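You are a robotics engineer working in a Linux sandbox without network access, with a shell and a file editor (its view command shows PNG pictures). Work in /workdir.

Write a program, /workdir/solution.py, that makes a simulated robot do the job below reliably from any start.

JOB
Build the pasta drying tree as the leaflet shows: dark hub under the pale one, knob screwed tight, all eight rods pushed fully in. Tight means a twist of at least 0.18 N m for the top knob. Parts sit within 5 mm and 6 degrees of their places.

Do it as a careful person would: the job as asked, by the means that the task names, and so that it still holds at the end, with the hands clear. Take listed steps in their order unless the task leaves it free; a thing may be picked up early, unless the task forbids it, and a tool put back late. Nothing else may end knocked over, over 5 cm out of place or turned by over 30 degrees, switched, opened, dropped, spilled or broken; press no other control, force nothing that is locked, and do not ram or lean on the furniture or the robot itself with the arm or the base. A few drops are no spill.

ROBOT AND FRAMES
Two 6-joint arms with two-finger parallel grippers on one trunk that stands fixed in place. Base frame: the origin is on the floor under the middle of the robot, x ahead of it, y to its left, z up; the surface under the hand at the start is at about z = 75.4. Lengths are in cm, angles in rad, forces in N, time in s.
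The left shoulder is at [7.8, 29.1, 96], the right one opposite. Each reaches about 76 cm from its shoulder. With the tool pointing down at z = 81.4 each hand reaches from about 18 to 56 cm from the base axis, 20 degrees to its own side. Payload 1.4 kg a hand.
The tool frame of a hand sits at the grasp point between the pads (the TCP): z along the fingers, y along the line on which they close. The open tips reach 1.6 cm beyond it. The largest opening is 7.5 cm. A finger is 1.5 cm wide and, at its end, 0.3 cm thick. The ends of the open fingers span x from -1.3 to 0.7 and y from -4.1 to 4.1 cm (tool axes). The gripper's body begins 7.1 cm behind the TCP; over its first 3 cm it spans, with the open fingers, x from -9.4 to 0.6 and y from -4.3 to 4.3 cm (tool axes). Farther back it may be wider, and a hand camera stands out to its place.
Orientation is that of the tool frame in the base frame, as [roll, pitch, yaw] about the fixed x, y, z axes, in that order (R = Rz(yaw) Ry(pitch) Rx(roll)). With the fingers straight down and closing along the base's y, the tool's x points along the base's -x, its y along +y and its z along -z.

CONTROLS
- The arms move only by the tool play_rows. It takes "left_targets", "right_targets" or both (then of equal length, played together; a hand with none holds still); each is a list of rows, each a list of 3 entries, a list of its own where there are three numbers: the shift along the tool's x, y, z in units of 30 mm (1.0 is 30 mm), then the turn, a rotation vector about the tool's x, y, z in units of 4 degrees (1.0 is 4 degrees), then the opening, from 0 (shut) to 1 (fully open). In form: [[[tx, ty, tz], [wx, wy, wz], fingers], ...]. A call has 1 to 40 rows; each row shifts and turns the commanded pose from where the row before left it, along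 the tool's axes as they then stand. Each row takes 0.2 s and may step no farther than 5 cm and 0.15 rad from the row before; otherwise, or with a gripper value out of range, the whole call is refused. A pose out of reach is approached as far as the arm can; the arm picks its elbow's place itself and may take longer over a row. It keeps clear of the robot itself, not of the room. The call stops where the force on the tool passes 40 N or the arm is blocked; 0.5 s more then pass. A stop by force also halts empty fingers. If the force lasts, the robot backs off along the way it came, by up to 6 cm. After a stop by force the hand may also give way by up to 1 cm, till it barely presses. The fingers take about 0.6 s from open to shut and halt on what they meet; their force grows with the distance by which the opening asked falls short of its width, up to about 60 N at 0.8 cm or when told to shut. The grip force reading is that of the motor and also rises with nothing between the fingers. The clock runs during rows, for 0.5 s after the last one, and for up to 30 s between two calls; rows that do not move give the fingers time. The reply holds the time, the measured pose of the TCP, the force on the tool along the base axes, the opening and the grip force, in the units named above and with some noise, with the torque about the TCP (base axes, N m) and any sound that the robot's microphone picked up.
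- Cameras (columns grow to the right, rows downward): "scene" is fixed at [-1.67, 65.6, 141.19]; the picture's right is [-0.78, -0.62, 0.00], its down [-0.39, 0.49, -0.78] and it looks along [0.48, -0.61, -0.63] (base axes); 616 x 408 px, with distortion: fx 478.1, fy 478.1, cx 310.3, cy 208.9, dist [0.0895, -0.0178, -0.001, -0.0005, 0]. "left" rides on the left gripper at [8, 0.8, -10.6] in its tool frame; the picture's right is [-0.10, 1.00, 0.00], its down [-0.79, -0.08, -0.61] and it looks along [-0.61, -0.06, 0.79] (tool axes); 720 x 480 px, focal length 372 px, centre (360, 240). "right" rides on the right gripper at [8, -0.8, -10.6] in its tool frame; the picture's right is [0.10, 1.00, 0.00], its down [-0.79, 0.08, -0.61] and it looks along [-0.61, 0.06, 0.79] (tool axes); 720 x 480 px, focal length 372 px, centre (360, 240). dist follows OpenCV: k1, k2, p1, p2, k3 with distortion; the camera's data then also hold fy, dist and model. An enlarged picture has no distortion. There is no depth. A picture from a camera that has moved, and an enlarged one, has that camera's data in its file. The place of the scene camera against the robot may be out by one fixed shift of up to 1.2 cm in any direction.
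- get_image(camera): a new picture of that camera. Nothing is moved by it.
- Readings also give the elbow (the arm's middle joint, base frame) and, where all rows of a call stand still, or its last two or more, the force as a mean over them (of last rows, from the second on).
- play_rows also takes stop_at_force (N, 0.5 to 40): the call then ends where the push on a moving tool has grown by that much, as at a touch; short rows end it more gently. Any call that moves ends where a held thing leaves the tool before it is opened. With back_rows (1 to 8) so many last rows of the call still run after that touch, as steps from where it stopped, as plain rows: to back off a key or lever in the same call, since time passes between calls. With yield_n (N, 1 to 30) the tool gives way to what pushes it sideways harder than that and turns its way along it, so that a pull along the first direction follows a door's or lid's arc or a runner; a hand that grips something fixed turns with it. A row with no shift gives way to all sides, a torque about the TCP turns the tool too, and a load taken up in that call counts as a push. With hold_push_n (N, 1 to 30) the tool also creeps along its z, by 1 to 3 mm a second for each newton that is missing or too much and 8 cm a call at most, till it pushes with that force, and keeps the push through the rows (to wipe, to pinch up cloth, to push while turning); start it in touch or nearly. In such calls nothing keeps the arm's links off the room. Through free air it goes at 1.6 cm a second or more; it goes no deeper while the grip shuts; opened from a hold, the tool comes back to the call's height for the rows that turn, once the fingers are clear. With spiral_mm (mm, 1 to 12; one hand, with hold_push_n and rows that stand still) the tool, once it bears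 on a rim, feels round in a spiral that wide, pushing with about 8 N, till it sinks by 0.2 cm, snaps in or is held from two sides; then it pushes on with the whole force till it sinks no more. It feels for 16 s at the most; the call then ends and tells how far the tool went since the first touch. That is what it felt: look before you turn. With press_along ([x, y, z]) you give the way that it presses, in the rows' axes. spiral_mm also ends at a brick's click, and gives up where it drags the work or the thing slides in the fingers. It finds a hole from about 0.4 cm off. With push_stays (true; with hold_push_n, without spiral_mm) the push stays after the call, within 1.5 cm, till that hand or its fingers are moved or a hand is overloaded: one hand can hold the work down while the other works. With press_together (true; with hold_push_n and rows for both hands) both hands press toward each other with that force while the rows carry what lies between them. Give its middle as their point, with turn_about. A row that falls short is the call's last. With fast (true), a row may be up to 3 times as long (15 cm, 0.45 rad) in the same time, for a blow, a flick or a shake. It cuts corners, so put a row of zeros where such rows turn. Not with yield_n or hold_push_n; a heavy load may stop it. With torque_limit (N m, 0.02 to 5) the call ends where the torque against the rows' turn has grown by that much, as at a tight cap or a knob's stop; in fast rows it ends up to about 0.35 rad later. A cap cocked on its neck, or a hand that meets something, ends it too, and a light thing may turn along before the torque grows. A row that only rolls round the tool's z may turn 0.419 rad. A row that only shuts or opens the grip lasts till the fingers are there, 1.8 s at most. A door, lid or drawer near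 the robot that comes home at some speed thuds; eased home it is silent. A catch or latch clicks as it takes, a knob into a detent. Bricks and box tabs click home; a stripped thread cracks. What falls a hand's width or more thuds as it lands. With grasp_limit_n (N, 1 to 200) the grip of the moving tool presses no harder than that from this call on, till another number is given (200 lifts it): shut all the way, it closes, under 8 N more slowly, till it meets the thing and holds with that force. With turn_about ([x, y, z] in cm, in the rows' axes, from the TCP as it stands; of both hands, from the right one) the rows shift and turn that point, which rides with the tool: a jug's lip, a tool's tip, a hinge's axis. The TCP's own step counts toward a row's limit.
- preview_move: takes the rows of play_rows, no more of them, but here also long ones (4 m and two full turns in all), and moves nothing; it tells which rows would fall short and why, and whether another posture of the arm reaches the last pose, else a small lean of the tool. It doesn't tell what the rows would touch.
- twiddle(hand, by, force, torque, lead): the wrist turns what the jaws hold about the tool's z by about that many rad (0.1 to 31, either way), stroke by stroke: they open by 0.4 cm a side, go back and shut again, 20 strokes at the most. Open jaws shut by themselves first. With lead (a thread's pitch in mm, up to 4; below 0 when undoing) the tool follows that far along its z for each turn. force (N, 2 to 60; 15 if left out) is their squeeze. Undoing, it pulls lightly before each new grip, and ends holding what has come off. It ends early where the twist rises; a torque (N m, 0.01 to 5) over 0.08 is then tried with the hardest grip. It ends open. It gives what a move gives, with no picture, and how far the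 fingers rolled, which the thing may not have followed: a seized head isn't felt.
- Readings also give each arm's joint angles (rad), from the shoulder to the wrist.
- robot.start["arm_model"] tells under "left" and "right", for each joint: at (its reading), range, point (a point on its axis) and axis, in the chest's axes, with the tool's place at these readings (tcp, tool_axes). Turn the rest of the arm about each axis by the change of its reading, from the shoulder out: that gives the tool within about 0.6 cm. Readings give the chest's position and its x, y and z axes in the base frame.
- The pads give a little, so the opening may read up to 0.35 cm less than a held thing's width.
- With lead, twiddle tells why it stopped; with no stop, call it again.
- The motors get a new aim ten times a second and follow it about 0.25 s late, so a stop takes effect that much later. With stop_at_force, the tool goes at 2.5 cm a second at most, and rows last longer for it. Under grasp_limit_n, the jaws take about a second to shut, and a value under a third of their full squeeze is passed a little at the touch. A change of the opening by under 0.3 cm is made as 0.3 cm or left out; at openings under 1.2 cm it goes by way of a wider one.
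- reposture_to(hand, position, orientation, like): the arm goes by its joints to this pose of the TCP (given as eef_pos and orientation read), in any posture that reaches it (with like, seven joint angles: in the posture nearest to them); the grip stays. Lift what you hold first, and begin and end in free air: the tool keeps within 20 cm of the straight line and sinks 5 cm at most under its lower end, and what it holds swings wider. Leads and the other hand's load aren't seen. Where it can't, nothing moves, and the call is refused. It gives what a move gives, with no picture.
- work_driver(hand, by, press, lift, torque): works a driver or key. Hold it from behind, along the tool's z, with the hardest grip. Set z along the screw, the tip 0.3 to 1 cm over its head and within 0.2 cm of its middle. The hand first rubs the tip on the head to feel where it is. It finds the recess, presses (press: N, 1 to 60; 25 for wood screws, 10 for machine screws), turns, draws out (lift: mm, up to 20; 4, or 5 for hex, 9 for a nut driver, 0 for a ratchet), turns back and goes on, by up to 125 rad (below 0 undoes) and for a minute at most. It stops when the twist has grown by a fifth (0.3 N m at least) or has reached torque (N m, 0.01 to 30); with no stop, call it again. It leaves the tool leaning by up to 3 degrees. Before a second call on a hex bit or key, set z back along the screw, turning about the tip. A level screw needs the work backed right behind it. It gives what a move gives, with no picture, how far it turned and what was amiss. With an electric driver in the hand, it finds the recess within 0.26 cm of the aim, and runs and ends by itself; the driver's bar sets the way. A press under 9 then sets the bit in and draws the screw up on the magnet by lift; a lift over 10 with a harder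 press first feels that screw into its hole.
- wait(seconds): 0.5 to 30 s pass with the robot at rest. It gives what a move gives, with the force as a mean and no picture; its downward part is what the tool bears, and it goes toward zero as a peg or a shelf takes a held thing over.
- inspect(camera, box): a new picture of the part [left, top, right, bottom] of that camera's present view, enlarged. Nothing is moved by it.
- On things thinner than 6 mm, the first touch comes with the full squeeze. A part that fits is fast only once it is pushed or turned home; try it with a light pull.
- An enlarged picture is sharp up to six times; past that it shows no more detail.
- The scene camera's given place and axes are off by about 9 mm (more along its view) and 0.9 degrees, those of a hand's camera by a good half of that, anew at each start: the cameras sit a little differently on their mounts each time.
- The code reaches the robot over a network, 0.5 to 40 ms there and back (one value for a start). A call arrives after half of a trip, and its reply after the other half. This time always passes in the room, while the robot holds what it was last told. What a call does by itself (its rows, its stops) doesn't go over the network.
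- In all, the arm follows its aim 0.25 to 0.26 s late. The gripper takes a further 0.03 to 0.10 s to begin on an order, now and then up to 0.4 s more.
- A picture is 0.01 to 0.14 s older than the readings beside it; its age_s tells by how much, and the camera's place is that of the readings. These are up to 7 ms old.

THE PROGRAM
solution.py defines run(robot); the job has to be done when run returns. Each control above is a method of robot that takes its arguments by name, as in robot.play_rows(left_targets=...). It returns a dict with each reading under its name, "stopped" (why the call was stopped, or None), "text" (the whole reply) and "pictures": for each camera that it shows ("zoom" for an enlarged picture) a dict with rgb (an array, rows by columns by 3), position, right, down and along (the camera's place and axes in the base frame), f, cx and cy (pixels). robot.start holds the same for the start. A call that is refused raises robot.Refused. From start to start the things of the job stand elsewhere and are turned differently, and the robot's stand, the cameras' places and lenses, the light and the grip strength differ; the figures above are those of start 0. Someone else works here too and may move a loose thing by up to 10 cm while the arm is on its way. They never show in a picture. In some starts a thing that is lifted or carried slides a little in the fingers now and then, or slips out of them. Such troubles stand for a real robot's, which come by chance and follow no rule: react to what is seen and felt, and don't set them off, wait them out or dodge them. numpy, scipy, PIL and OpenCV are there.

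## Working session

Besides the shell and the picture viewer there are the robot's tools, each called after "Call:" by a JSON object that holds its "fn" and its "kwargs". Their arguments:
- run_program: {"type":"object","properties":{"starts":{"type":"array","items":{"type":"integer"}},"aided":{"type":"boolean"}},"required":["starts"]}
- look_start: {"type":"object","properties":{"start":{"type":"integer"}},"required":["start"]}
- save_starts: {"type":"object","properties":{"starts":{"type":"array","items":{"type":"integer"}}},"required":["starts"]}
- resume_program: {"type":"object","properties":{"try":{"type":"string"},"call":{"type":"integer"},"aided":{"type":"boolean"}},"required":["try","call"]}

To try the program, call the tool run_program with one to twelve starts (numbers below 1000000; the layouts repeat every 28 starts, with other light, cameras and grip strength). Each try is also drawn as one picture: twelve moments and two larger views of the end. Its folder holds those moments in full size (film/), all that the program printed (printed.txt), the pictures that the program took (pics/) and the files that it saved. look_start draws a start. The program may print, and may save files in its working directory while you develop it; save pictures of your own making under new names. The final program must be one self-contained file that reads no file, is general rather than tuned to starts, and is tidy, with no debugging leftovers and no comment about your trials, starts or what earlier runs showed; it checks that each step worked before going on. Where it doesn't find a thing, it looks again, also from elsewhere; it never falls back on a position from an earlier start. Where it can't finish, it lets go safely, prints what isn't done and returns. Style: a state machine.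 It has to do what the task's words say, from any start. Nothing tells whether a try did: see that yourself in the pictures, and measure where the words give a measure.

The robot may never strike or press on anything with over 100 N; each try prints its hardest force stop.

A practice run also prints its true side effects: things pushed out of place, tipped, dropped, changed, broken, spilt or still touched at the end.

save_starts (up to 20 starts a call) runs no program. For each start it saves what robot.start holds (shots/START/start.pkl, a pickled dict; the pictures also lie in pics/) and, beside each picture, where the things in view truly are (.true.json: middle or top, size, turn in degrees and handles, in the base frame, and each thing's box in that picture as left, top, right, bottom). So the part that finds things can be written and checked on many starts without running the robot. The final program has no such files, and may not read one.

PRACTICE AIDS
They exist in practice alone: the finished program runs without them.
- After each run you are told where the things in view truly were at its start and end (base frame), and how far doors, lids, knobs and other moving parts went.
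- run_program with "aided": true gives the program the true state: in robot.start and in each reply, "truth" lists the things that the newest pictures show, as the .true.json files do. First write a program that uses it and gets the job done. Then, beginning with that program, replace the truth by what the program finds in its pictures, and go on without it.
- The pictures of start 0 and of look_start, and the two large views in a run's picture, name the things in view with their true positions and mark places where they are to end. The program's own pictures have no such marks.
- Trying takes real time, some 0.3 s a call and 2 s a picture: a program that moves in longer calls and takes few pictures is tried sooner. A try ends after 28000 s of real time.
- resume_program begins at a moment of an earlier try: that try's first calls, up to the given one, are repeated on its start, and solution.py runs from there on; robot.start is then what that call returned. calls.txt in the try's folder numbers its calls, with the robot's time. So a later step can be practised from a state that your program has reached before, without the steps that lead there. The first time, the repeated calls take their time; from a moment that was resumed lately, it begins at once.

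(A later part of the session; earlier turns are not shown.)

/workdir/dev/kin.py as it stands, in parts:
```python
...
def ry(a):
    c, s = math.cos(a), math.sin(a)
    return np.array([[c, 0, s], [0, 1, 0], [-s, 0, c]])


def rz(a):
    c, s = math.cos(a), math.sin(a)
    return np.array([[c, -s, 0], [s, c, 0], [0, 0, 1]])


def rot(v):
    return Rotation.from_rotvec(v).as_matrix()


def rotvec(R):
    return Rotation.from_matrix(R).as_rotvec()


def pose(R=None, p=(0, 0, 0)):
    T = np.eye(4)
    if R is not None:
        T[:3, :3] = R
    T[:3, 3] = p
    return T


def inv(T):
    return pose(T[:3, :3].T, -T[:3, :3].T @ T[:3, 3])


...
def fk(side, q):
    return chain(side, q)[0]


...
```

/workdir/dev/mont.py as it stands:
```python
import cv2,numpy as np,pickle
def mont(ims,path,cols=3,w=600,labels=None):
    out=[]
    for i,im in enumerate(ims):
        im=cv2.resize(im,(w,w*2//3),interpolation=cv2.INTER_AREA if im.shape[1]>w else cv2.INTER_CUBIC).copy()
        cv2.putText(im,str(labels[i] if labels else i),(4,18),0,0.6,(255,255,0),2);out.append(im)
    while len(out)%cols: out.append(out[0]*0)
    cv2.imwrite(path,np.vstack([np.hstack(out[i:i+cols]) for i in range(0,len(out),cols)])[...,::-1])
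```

View /tmp/a.jpg

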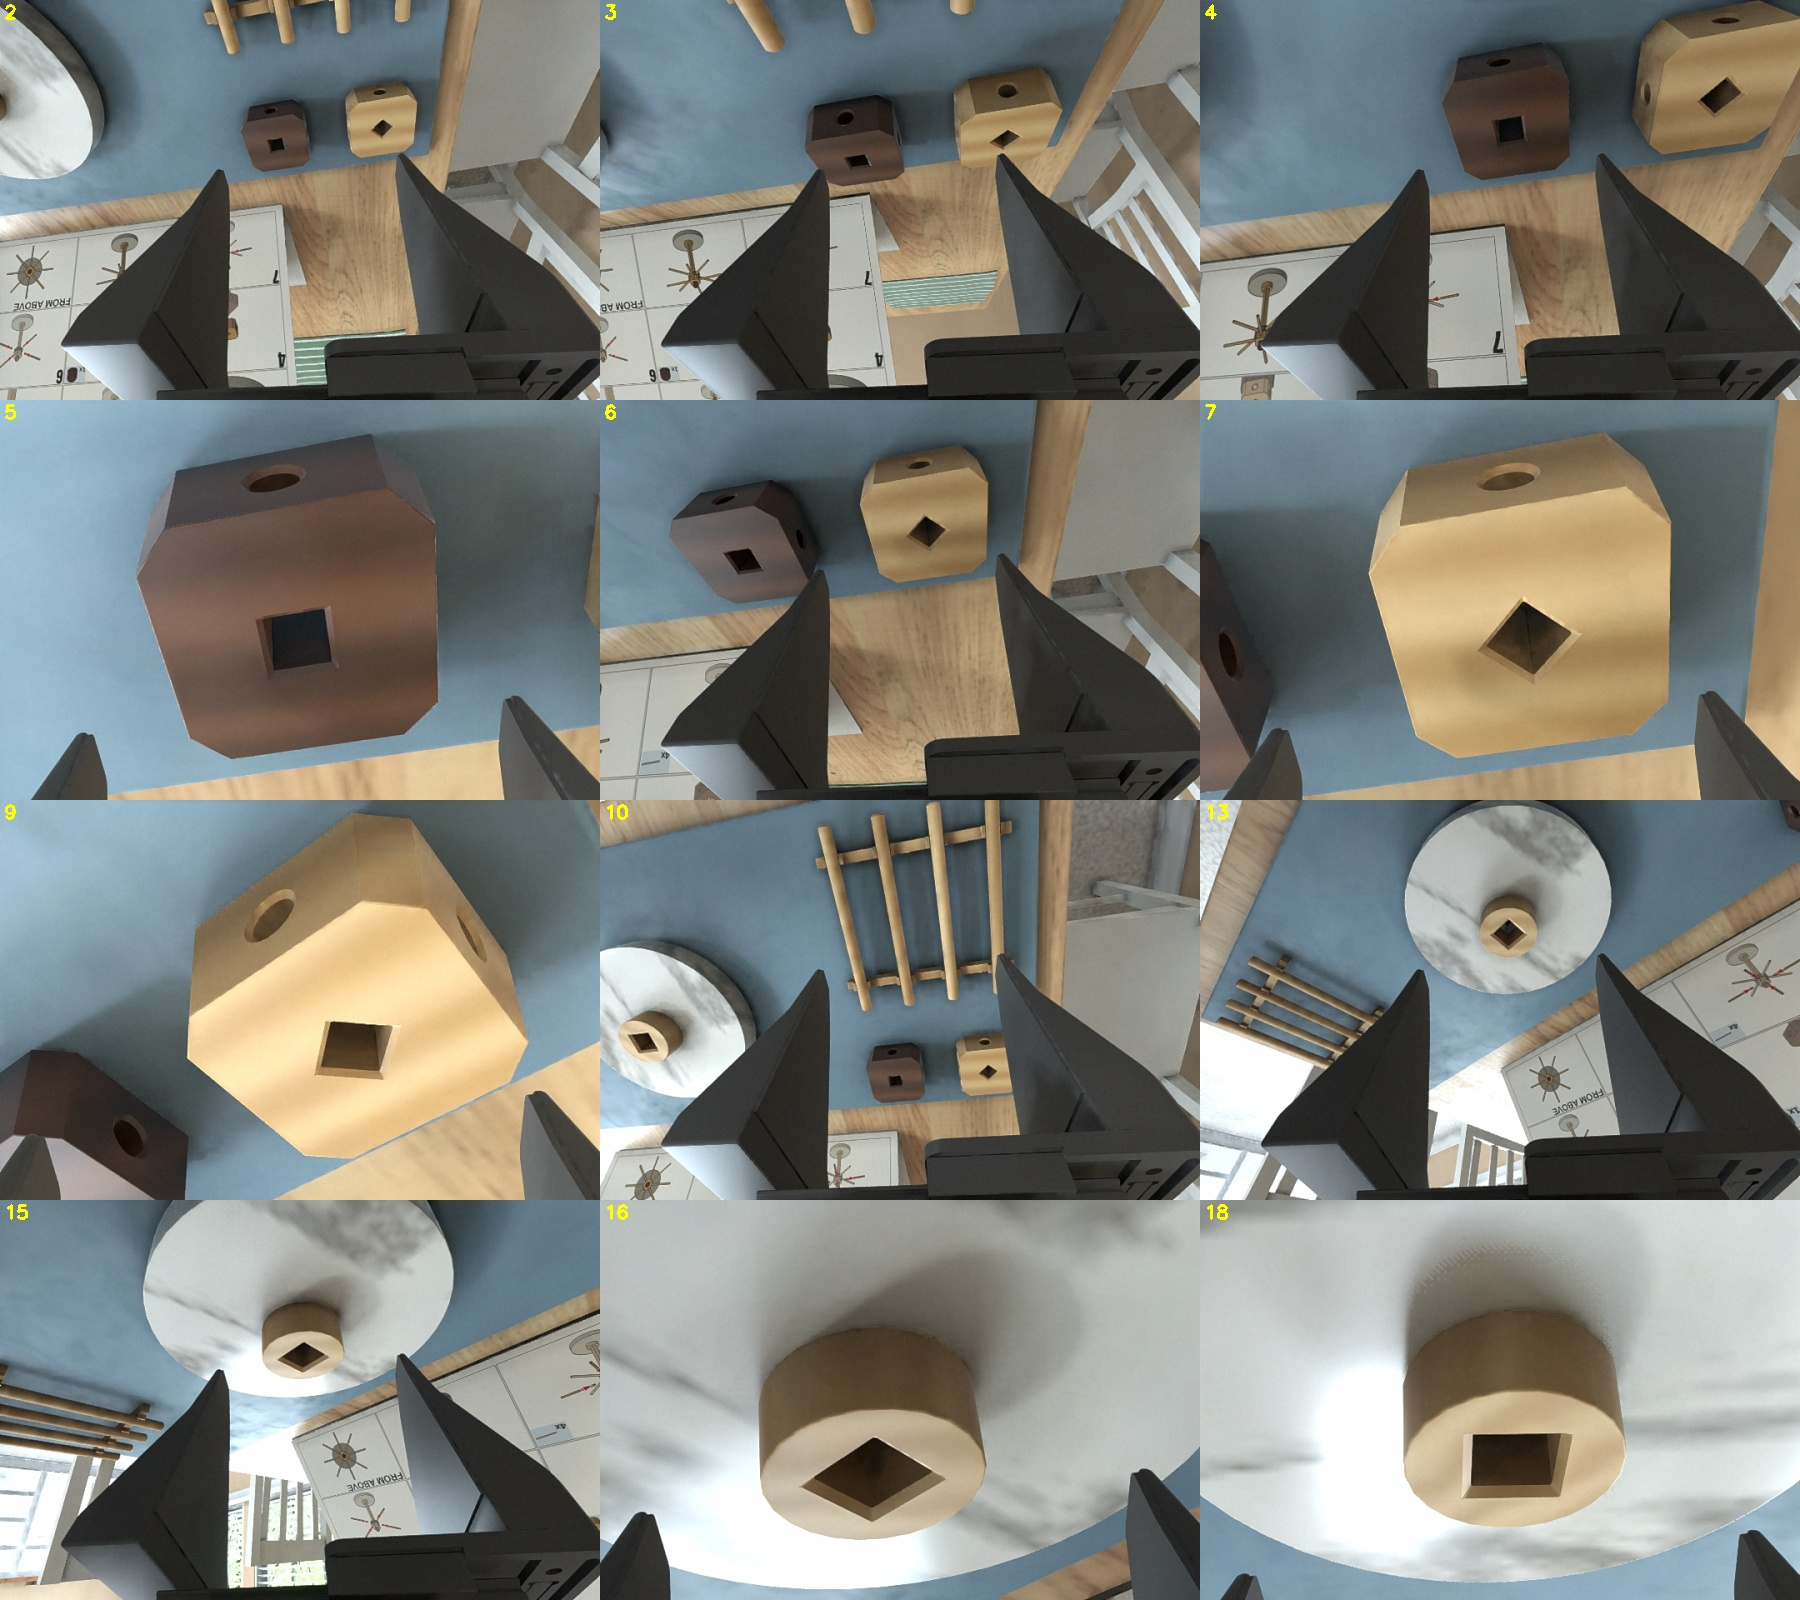

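View /tmp/b.jpg

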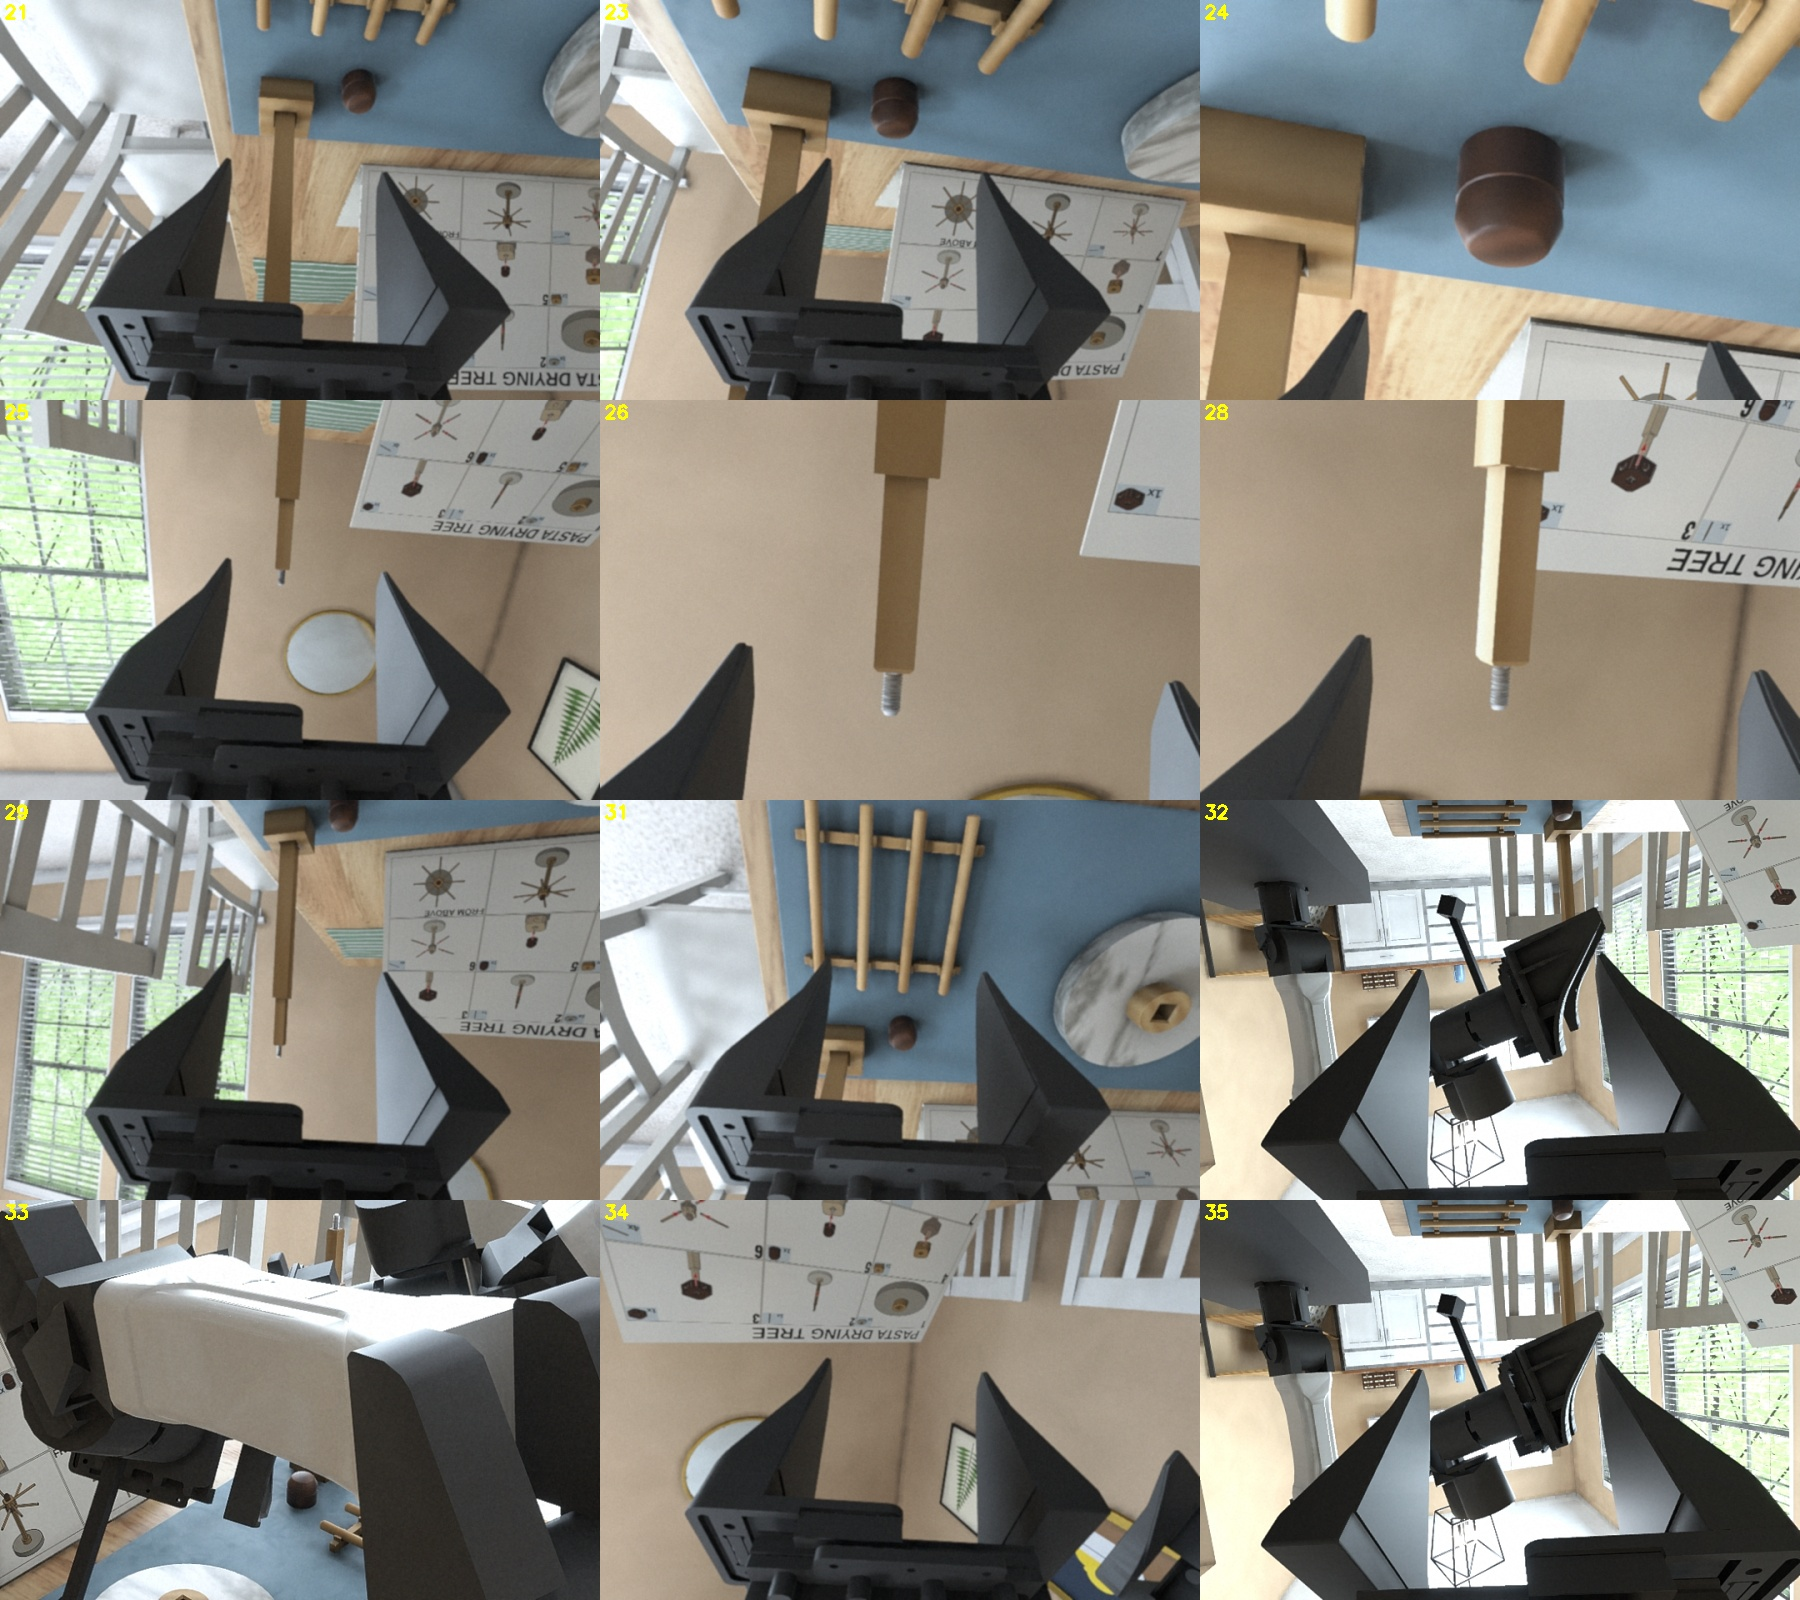

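```bash
cd /workdir && cat > dev/vis.py <<'E'
import cv2
from scipy.spatial import ConvexHull

EDGE_STEP = 0.04


def apply(T, P):
    return np.asarray(P) @ T[:3, :3].T + T[:3, 3]


def unit(v):
    return np.asarray(v, float) / np.linalg.norm(v)


def nudge(T, d):
    """T shifted by d[:3] and turned by d[3:], both along its own axes."""
    return T @ pose(rot(d[3:]), d[:3])


def offset(A, B):
    """The nudge that takes A to B."""
    D = inv(A) @ B
    return np.r_[D[:3, 3], rotvec(D[:3, :3])]


class Shape:
    """What a camera sees of a rigid part: sharp edges, round flanks and the solids that hide them."""

    def __init__(self):
        self.points, self.tangents, self.probes = np.zeros((3, 0, 3))
        self.counts, self.tubes, self.solids = np.zeros(0, int), [], []

    def add(self, points, tangents, lift=(0, 0, 0)):
        self.points = np.vstack([self.points, points])
        self.tangents = np.vstack([self.tangents, tangents])
        self.probes = np.vstack([self.probes, points + lift])
        self.counts = np.r_[self.counts, np.arange(len(points)) - len(points) // 2]

    def line(self, a, b, lift=(0, 0, 0)):
        a, b = np.asarray(a, float), np.asarray(b, float)
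        length = np.linalg.norm(b - a)
        trim = min(0.12, 0.3 * length)
        s = np.arange(trim, length - trim, EDGE_STEP)[:, None]
        self.add(a + s * unit(b - a), np.tile(unit(b - a), (len(s), 1)), lift)

    def loop(self, corners, lift=(0, 0, 0)):
        for a, b in zip(corners, np.roll(corners, -1, 0)):
            self.line(a, b, lift)

    def circle(self, T, radius, lift=(0, 0, 0)):
        a = np.arange(0, 2 * math.pi, EDGE_STEP / radius)
        ring = np.c_[np.cos(a), np.sin(a), 0 * a]
        self.add(apply(T, radius * ring), np.cross((0, 0, 1), ring) @ T[:3, :3].T, lift)

    def solid(self, corners):
        self.solids.append(np.unique(ConvexHull(corners).equations.round(6), axis=0))

    def prism(self, outline, z0, z1, ends=(True, True)):
        low, high = [np.c_[outline, np.full(len(outline), z)] for z in (z0, z1)]
        for a, b in zip(low, high):
            self.line(a, b)
        for ring, shown in zip((low, high), ends):
            if shown:
                self.loop(ring)
        self.solid(np.vstack([low, high]))

    def tube(self, z0, z1, r0, r1=None, ends=(True, True)):
        r1 = r0 if r1 is None else r1
        self.tubes.append((z0, z1, r0, r1))
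        a = np.arange(20) * math.pi / 10
        rings = [np.c_[r * np.cos(a), r * np.sin(a), 0 * a + z] for z, r in ((z0, r0), (z1, r1))]
        self.solid(np.vstack(rings))
        for z, r, shown in zip((z0, z1), (r0, r1), ends):
            if shown:
                self.circle(pose(p=(0, 0, z)), r)

    def edges(self, eye, pixel):
        """Edge samples about `pixel` radians apart as seen from `eye`: points, tangents, probes."""
        rays = self.points - eye
        seen = np.linalg.norm(np.cross(self.tangents, rays), axis=1) / (rays ** 2).sum(1)
        every = 2 ** np.round(np.log2(np.clip(pixel / (EDGE_STEP * seen + 1e-9), 1, 512))).astype(int)
        keep = self.counts % every == 0
        out = [(self.points[keep], self.tangents[keep], self.probes[keep])]
        reach, bearing = math.hypot(eye[0], eye[1]), math.atan2(eye[1], eye[0])
        for z0, z1, r0, r1 in self.tubes:
            c = (r0 + (r1 - r0) * (eye[2] - z0) / (z1 - z0)) / max(reach, 1e-6)
            for sign in (-1, 1) if abs(c) < 0.95 else ():
                a = bearing + sign * math.acos(c)
                low, high = [np.array([r * math.cos(a), r * math.sin(a), z]) for z, r in ((z0, r0), (z1, r1))]
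                n = int(math.acos(min(1.0, unit(low - eye) @ unit(high - eye))) / pixel)
                p = low + (np.arange(n)[:, None] + 0.5) / max(n, 1) * (high - low)
                out.append((p, np.tile(unit(high - low), (n, 1)), p))
        return [np.vstack(column) for column in zip(*out)]

    def hides(self, eye, points, margin):
        hidden = np.zeros(len(points), bool)
        for planes in self.solids:
            start = planes[:, :3] @ eye + planes[:, 3] - margin
            slope = (points - eye) @ planes[:, :3].T
            t = -start / np.where(np.abs(slope) < 1e-9, 1e-9, slope)
            enter = np.where(slope < 0, t, 0.0).max(1)
            leave = np.where(slope >= 0, t, 1.0).min(1)
            hidden |= np.maximum(enter, 0.0) < np.minimum(leave, 1.0)
        return hidden


class Node:
    """A pose with a prior: the spread is in cm along and degrees about its own axes."""

    def __init__(self, T, shift=0.0, turn=0.0):
        self.prior, self.T = T.copy(), T.copy()
        self.spread = np.maximum(np.r_[np.ones(3) * shift, np.radians(np.ones(3) * turn)], 1e-6)
        self.info = np.diag(self.spread ** -2.0)
        self.cov = np.diag(self.spread ** 2)


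class Body:
    """A shape fixed at `place` in a node's frame. With `margin` it only hides other things."""

    def __init__(self, shape, node, place=None, margin=None):
        self.shape, self.node, self.margin = shape, node, margin
        self.place = np.eye(4) if place is None else place
        self.found = self.sought = 0

    @property
    def T(self):
        return self.node.T @ self.place

    @property
    def share(self):
        return self.found / max(self.sought, 1)


class View:
    """A picture whose camera is fixed at `place` in a node's frame."""

    def __init__(self, picture, node, place=None):
        self.rgb, self.f = picture["rgb"], picture["f"]
        self.centre = np.array([picture["cx"], picture["cy"]]) - 0.5
        self.node, self.place = node, np.eye(4) if place is None else place
        tone = np.log(self.rgb.astype(np.float32) + 25.0)
        mix = np.array([[1, 1, 1], [2.5, 0, -2.5], [-1.5, 3, -1.5]], np.float32) / 3
        self.tone = cv2.GaussianBlur(tone @ mix.T, (0, 0), 0.8)
        self.size = np.array(self.rgb.shape[1::-1])

    @property
    def T(self):
        return self.node.T @ self.place

    def project(self, points):
        P = apply(inv(self.T), points)
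        return self.centre + self.f * P[..., :2] / np.maximum(P[..., 2:], 0.5)

    def rays(self, pixels):
        pixels = np.atleast_2d(pixels)
        return np.c_[(pixels - self.centre) / self.f, np.ones(len(pixels))] @ self.T[:3, :3].T

    def on_level(self, pixels, z):
        rays = self.rays(pixels)
        return self.T[:3, 3] + rays * (z - self.T[2, 3]) / np.minimum(rays[:, 2:], -1e-3)

    def sample(self, body, bodies, gap=7.0):
        """The body's edge points in sight (its own frame), with their pixels and normals."""
        M = inv(self.T) @ body.T
        points, tangents, probes = body.shape.edges(inv(M)[:3, 3], gap / self.f)
        P = apply(M, points)
        uv = self.centre + self.f * P[:, :2] / np.maximum(P[:, 2:], 0.5)
        keep = np.flatnonzero((P[:, 2] > 1) & (uv > 5).all(1) & (uv < self.size - 6).all(1))
        for other in bodies:
            if len(keep):
                into = inv(other.T)
                margin = -0.02 if other.margin is None else other.margin
                keep = keep[~other.shape.hides(apply(into, self.T[:3, 3]), apply(into @ body.T, probes[keep]), margin)]
        P, t = P[keep], tangents[keep] @ M[:3, :3].T
        along = t[:, :2] * P[:, 2:] - P[:, :2] * t[:, 2:]
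        along /= np.linalg.norm(along, axis=1, keepdims=True) + 1e-9
        return points[keep], uv[keep], along[:, ::-1] * (1, -1)

    def profile(self, uv, normals, reach):
        """How sharply the colour changes across each sample, at offsets -reach..reach pixels."""
        across = np.arange(-reach - 2, reach + 3)[None, :, None] * normals[:, None]
        total = 0
        for s in (-3.0, -1.5, 0.0, 1.5, 3.0):
            grid = ((uv + s * normals[:, ::-1] * (1, -1))[:, None] + across).astype(np.float32)
            total = total + cv2.remap(self.tone, grid, None, cv2.INTER_CUBIC, borderMode=cv2.BORDER_REPLICATE)
        return np.linalg.norm(total[:, 2:] - total[:, :-2], axis=2) / 10

    def peaks(self, uv, normals, reach):
        """Offsets of the edges across each sample, and a weight for each (zero where there is none)."""
        g = self.profile(uv, normals, reach)
        a, b, c = g[:, :-2], g[:, 1:-1], g[:, 2:]
        top = (b >= a) & (b > c)
        where = np.arange(-reach, reach + 1) + top * 0.5 * (a - c) / np.minimum(a - 2 * b + c, -1e-9)
        floor = 0.008 + 0.15 * g.max(1, keepdims=True)
        return where, top * b ** 2 / (b ** 2 + floor ** 2)


def fit(views, bodies, blurs=(6, 4, 2.5, 1.5, 1.0), links=()):
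    """Moves the nodes until the bodies' edges lie on edges of the pictures; returns the support."""
    nodes = list({id(x.node): x.node for x in list(views) + list(bodies)}.values())
    at = {id(n): slice(6 * i, 6 * i + 6) for i, n in enumerate(nodes)}
    shown = [b for b in bodies if b.margin is None]
    for blur in blurs:
        sets = []
        for view in views:
            for body in shown:
                points, uv, normals = view.sample(body, bodies)
                if len(points) and body.node is not view.node:
                    where, weight = view.peaks(uv, normals, int(2.5 * blur + 2))
                    sets.append((view, body, points, uv, normals, where, weight))
        for _ in range(4):
            H, g = np.zeros((6 * len(nodes),) * 2), np.zeros(6 * len(nodes))
            for n in nodes:
                H[at[id(n)], at[id(n)]] = n.info
                g[at[id(n)]] = -n.info @ offset(n.prior, n.T)
            for body in shown:
                body.found = body.sought = 0
            for view, body, points, uv, normals, where, weight in sets:
                world = apply(body.T, points)
                P = apply(inv(view.T), world)
                now = ((view.centre + view.f * P[:, :2] / P[:, 2:] - uv) * normals).sum(1)
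                miss = where - now[:, None]
                w = weight * np.exp(-0.5 * (miss / blur) ** 2)
                body.found += (weight * (np.abs(miss) < 1.5)).max(1).sum()
                body.sought += len(points)
                w = w / (w.sum(1, keepdims=True) + 0.25)
                pull = view.f / P[:, 2:] * np.c_[normals, -(normals * P[:, :2]).sum(1) / P[:, 2]]
                pull = pull @ view.T[:3, :3].T
                J = np.zeros((len(points), len(g)))
                for node, sign in ((body.node, 1.0), (view.node, -1.0)):
                    R, p = node.T[:3, :3], node.T[:3, 3]
                    J[:, at[id(node)]] += sign * np.c_[pull @ R, np.cross(world - p, pull) @ R]
                H += (J * w.sum(1, keepdims=True)).T @ J / (1.5 * blur) ** 2
                g += J.T @ (w * miss).sum(1) / (1.5 * blur) ** 2
            cov = np.linalg.inv(H)
            step = cov @ g
            for n in nodes:
                n.T, n.cov = nudge(n.T, step[at[id(n)]]), cov[at[id(n)], at[id(n)]]
    return sum(b.found for b in shown)


def slides(view, movers, bodies, reach, count=3):
    """The best few shifts of the picture (pixels, up to reach) that put the movers' edges on its edges."""
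    samples = [view.sample(b, bodies)[1:] for b in movers]
    uv, normals = [np.vstack(column) for column in zip(*samples)]
    if len(uv) < 8:
        return []
    if not hasattr(view, "response"):
        small = cv2.resize(view.tone, None, fx=0.5, fy=0.5, interpolation=cv2.INTER_AREA)
        gx, gy = [cv2.Sobel(small, cv2.CV_32F, *d, scale=0.125) for d in ((1, 0), (0, 1))]
        view.response = []
        for a in np.arange(12) * math.pi / 12:
            c, s = math.cos(a), math.sin(a)
            across, along = [((x * gx + y * gy) ** 2).sum(2) for x, y in ((c, s), (-s, c))]
            e = np.maximum(across - 2 * along, 0) / (across + along + 0.02 ** 2)
            view.response.append(cv2.GaussianBlur(e, (0, 0), 1.0) - 0.7 * cv2.GaussianBlur(e, (0, 0), 5.0))
    r = int(reach / 2) + 1
    padded = [np.pad(e, r + 1) for e in view.response]
    score = np.zeros((2 * r + 1, 2 * r + 1), np.float32)
    bins = np.round(np.arctan2(normals[:, 1], normals[:, 0]) * 12 / math.pi).astype(int) % 12
    for (x, y), k in zip(np.round(uv / 2 - 0.25).astype(int) + 1, bins):
        score += padded[k][y:y + 2 * r + 1, x:x + 2 * r + 1]
    ys, xs = np.nonzero(score >= cv2.dilate(score, np.ones((5, 5))))
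    order = np.argsort(-score[ys, xs])[:count]
    return [2.0 * np.array([xs[i] - r, ys[i] - r]) for i in order]


def search(views, bodies, node, reach, turns=(0.0,), count=3):
    """Like fit, from several first guesses for one node: slid across the first view, turned about its z."""
    view = views[0]
    nodes = list({id(x.node): x.node for x in list(views) + list(bodies)}.values())
    movers = [b for b in bodies if b.margin is None and (b.node is node) != (view.node is node)]
    first, best = [n.T for n in nodes], None
    for turn in turns:
        for n, T in zip(nodes, first):
            n.T = T
        begin = node.T = node.T @ pose(rz(math.radians(turn)))
        middle = np.mean([b.T[:3, 3] for b in movers], axis=0)
        near = [apply(b.T, view.sample(b, bodies)[0]) for b in movers]
        middle = np.vstack(near).mean(0) if sum(map(len, near)) else middle
        for shift in slides(view, movers, bodies, reach, count) or [np.zeros(2)]:
            for n, T in zip(nodes, first):
                n.T = T
            node.T = begin
            P = apply(inv(view.T), middle)
            pull = view.f / P[2] * np.array([[1, 0, -P[0] / P[2]], [0, 1, -P[1] / P[2]]]) @ view.T[:3, :3].T
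            J = np.c_[pull @ begin[:3, :3], np.cross(middle - begin[:3, 3], pull) @ begin[:3, :3]]
            J = -J if view.node is node else J
            C = np.linalg.inv(node.info)
            node.T = nudge(begin, C @ J.T @ np.linalg.solve(J @ C @ J.T + 4 * np.eye(2), shift))
            support = fit(views, bodies, (5, 3, 2, 1.3))
            support -= 0.25 * sum(b.sought for b in bodies if b.margin is None)
            support -= 0.5 * sum(d @ n.info @ d for n in nodes for d in [offset(n.prior, n.T)])
            if best is None or support > best[0]:
                best = (support, [n.T for n in nodes])
    for n, T in zip(nodes, best[1]):
        n.T = T
    return fit(views, bodies, (1.5, 1.0, 1.0))
E
cat > dev/devlib.py <<'E'
import pickle,json,sys
ns=globals()
for f in ['kin','vis']: exec(open(f'/workdir/dev/{f}.py').read(),ns)
from mont import mont
np.set_printoptions(precision=2,suppress=True,linewidth=200)
def campose(p):
    R=np.c_[p['right'],p['down'],p['along']];u,_,v=np.linalg.svd(R);return pose(u@v,p['position'])
def overlay(view,bodies,scale=1):
    im=cv2.resize(view.rgb,None,fx=scale,fy=scale,interpolation=cv2.INTER_CUBIC).copy()
    for b in bodies:
        if b.margin is not None: continue
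        _,uv,n=view.sample(b,bodies)
        if not len(uv): continue
        w,wt=view.peaks(uv,n,3); ok=(wt*(abs(w)<1.5)).max(1)>0.4
        for (u,v),o in zip(uv,ok): cv2.circle(im,(int(((u+.5)*scale-.5)*16),int(((v+.5)*scale-.5)*16)),16,(0,255,0) if o else (255,0,0),-1,cv2.LINE_AA,4)
    return im
def sq(h): return np.array([[h,h],[-h,h],[-h,-h],[h,-h]],float)
E
cat > /tmp/t.py <<'E'
import sys;sys.path.insert(0,'/workdir/dev')
from devlib import *
D=dict(hc=0.8,hh=0.72,hr=0.65,br=8.8,bh=2.2,cr=2.3,ch=4.7,sh=1.1,p1=21.7,p2=27.3,sw=0.6,st=0.25,bl=2.5,rl=7.9)
def world(D,bx,by,node):
    def hub(a):
        s=Shape();h=2.8;c=2.8-D['hc']
        s.prism(np.array([[h,c],[c,h],[-c,h],[-h,c],[-h,-c],[-c,-h],[c,-h],[h,-c]]),-1.4,1.4)
        s.loop(np.c_[sq(D['hh']),[1.4]*4]@rz(a).T)
        for k in range(4): s.circle(pose(rz(k*np.pi/2))@pose(ry(np.pi/2),(2.8,0,0)),D['hr'])
        return s
    base=Shape();base.tube(0,D['bh'],D['br']);base.tube(D['bh'],D['ch'],D['cr']);base.loop(np.c_[sq(D['sh']),[D['ch']]*4])
    post=Shape();post.prism(sq(.9),0,D['p1']);post.prism(sq(D['sw']),D['p1'],D['p2'],(False,True));post.tube(D['p2'],28.45,D['st'],ends=(False,True))
    stand=Shape();stand.prism(sq(D['bl']),0,3.0)
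    rod=Shape();rod.tube(-D['rl'],D['rl'],.5)
    board=Shape();board.prism(sq(1)*(16,38),-1.2,0,(False,True))
    B=[Body(hub(0),node,pose(p=(bx+9,by+23,78))),Body(hub(np.pi/4),node,pose(p=(bx+9,by+32.5,78))),Body(base,node,pose(p=(bx,by,76.6))),Body(post,node,pose(p=(bx+9,by-32,76.6))),Body(stand,node,pose(p=(bx+9,by-32,76.6))),Body(board,node,pose(p=(bx-1,by,76.6)))]
    for sg in (1,-1):
        for k in range(4): B.append(Body(rod,node,pose(ry(np.pi/2),(bx-7,by+sg*(21.5+4.2*k),78.1))))
    return B
if __name__=='__main__':
  L=pickle.load(open('/workdir/runs/006_start18/log.pkl','rb'))['log']
  import time
  W=Node(np.eye(4));B=world(D,43,3,W);ims=[];ids=[]
  for i,p in enumerate(L[:32]):
    if p['zoom'] is not None: continue
    T=fk(p['cam'],p['q'][p['cam']]);n=Node(T,1.0,4);v=View(p,n,inv(T)@campose(p));t0=time.time()
    s=search([v],B,n,50)
    d=offset(T,n.T);print(i,p['tag'],'%.0f'%s,d[:3],np.degrees(d[3:]),'%.1f'%(time.time()-t0))
    ims.append(overlay(v,B));ids.append(i)
  k=[0,2,4,10,13,15,21,25,31]
  mont([ims[ids.index(i)] for i in k],'/tmp/a.jpg',labels=k,w=640)
E
cp /tmp/t.py dev/w0.py; python3 dev/w0.py
```

```text
0 start 322 [-1.51 -0.25 -0.05] [-0.85  7.18  1.5 ] 0.4
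1 start 431 [ 0.94  0.44 -0.74] [ 0.15 -0.22  0.62] 0.4
2 hubs 237 [ 0.12 -0.46  0.65] [0.88 3.18 4.49] 0.3
3 hubs 150 [ 0.55 -0.57  1.01] [-0.08  2.7   2.47] 0.2
4 dark 127 [0.   0.15 0.71] [0.48 1.05 0.52] 0.2
6 pale 289 [ 0.03 -0.66  0.81] [1.08 2.72 4.31] 0.2
8 pale 334 [-0.29 -0.89  1.06] [2.37 2.39 3.52] 0.3
10 rods 472 [-0.24 -0.44  0.51] [1.15 2.05 4.25] 0.3
11 rods 323 [0.98 0.51 0.57] [-0.4   2.69  4.81] 0.3
12 rods 516 [-0.6  -0.8   0.99] [3.35 1.33 3.84] 0.4
13 base 297 [-0.01  0.58  1.32] [0.13 3.12 2.34] 0.3
15 base 213 [0.13 0.5  1.36] [-1.48  5.61  0.42] 0.3
17 base 317 [0.41 0.09 0.72] [2.7  2.37 2.93] 0.3
19 base 133 [-0.16  1.69  0.19] [-4.5  6.2 -2.5] 0.2
21 post 185 [0.91 1.22 0.18] [-2.14 -3.46 -0.04] 0.3
23 knob 178 [ 0.05 -0.53 -0.8 ] [1.66 3.04 0.89] 0.3
25 top 57 [ 0.17 -0.03 -1.81] [0.07 0.19 0.57] 0.1
27 top 90 [ 0.02 -0.86 -2.03] [-2.79 -0.34 -1.23] 0.1
29 top 186 [ 1.27 -0.27 -1.91] [-0.91 -0.33  0.73] 0.2
31 rods 407 [ 0.94 -0.16 -1.1 ] [-1.1  -2.47  0.57] 0.3
```

View /tmp/a.jpg

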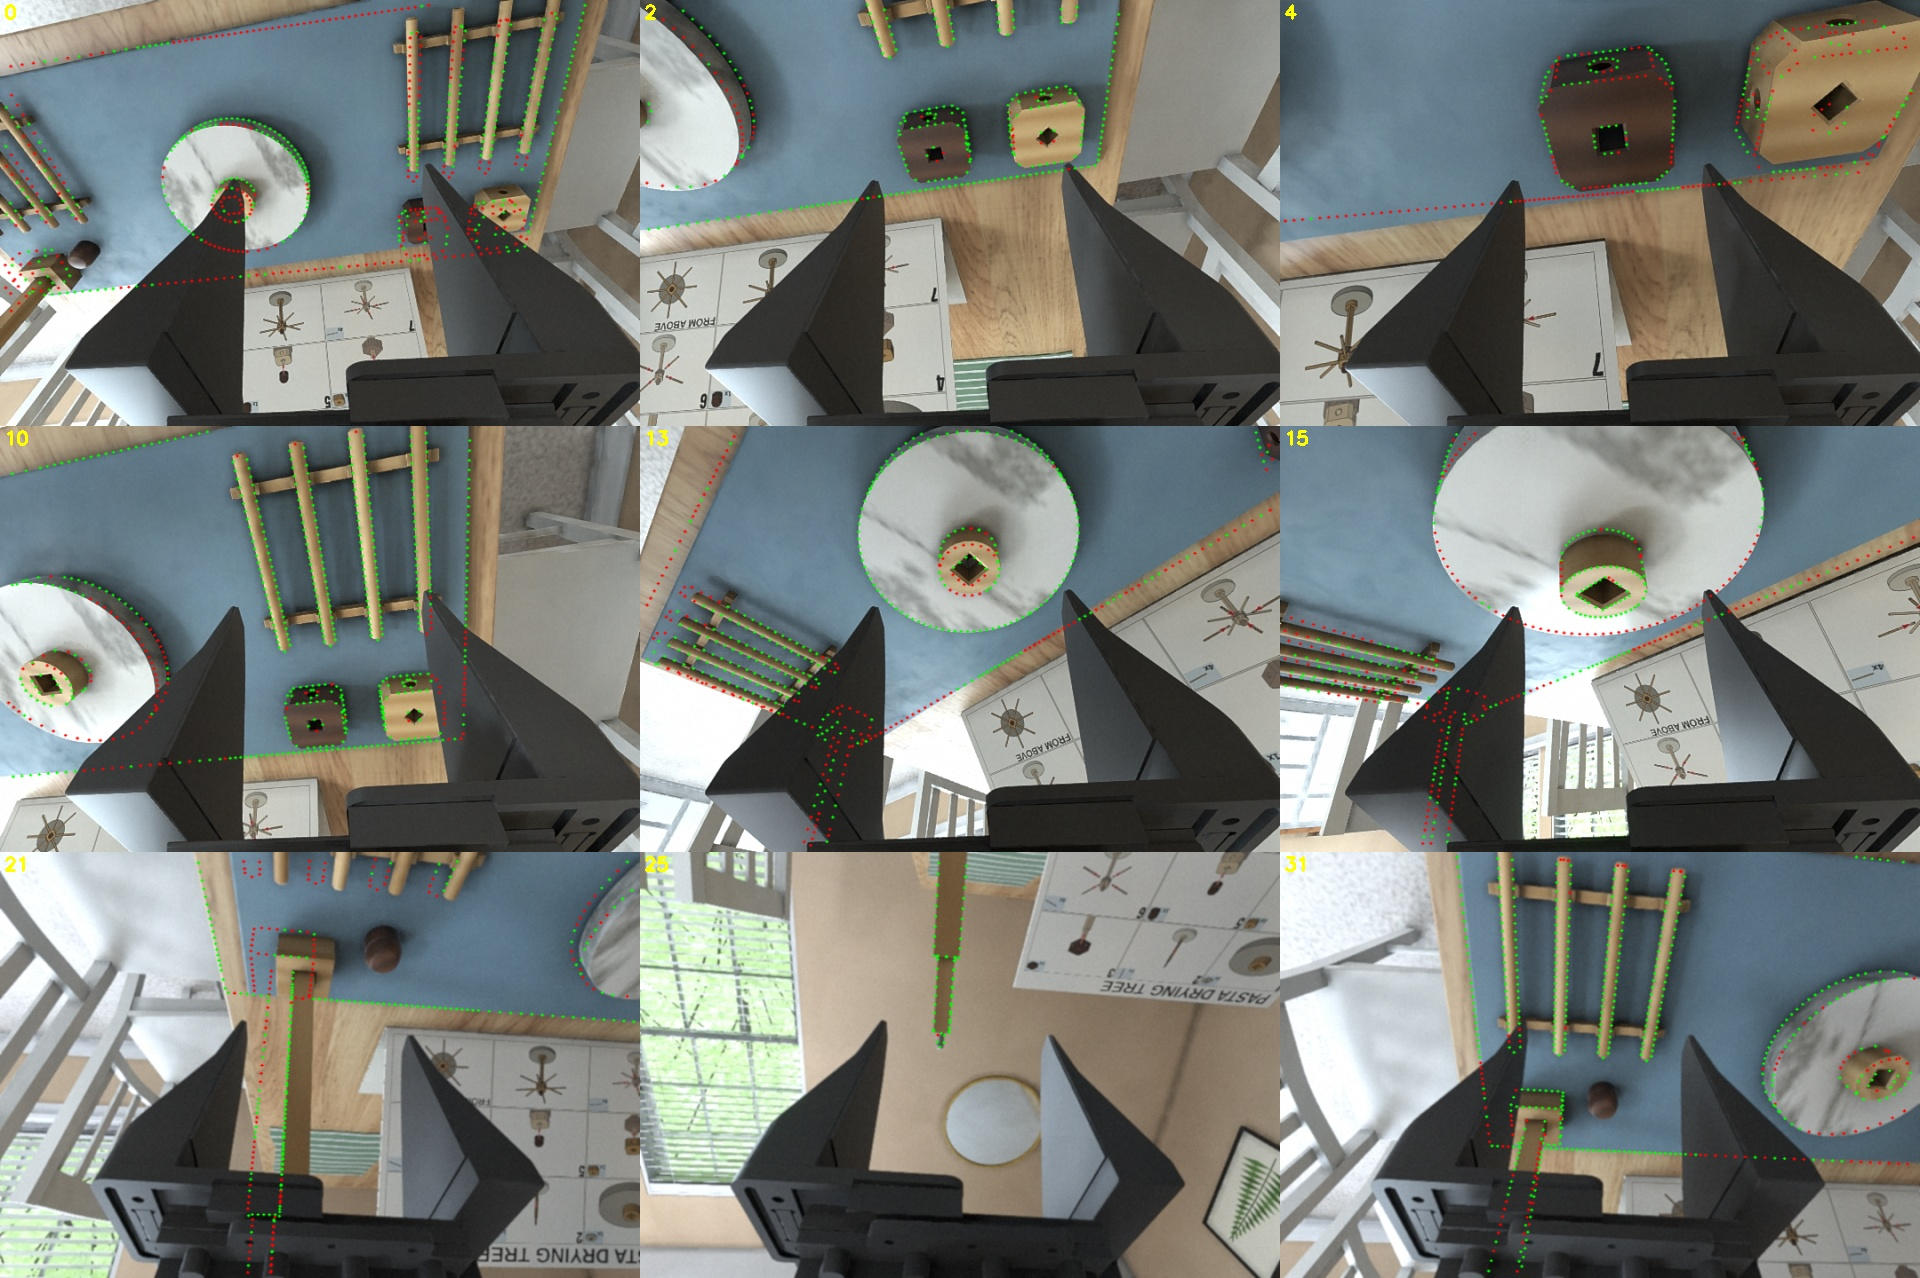

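```bash
cd /workdir; python3 - <<'E'
import sys;sys.path.insert(0,'dev')
from devlib import *
L=pickle.load(open('runs/006_start18/log.pkl','rb'))['log']
def g(im): return (255*(im/255.)**0.55).astype(np.uint8)
def grid(im,x0,y0,x1,y1,s):
    o=cv2.resize(g(im[y0:y1,x0:x1]),None,fx=s,fy=s,interpolation=cv2.INTER_CUBIC)
    for x in range((x0//50+1)*50,x1,50):
        cv2.putText(o,str(x),(int((x-x0)*s)-12,12),0,.4,(255,0,0),1)
        for y in range((y0//50+1)*50,y1,50):
            cv2.drawMarker(o,(int((x-x0)*s),int((y-y0)*s)),(255,0,0),0,6)
    for y in range((y0//50+1)*50,y1,50): cv2.putText(o,str(y),(0,int((y-y0)*s)+4),0,.4,(255,0,0),1)
    return o
a=grid(L[34]['rgb'],80,170,640,480,2);b=grid(L[37]['rgb'],80,170,640,480,2)
c=grid(L[35]['rgb'],250,100,500,410,2);d=grid(L[32]['rgb'],250,100,500,410,2)
cv2.imwrite('/tmp/a.png',np.vstack([np.hstack([a,d]),np.hstack([b,c])])[...,::-1])
E
```

```text
(no output)
```

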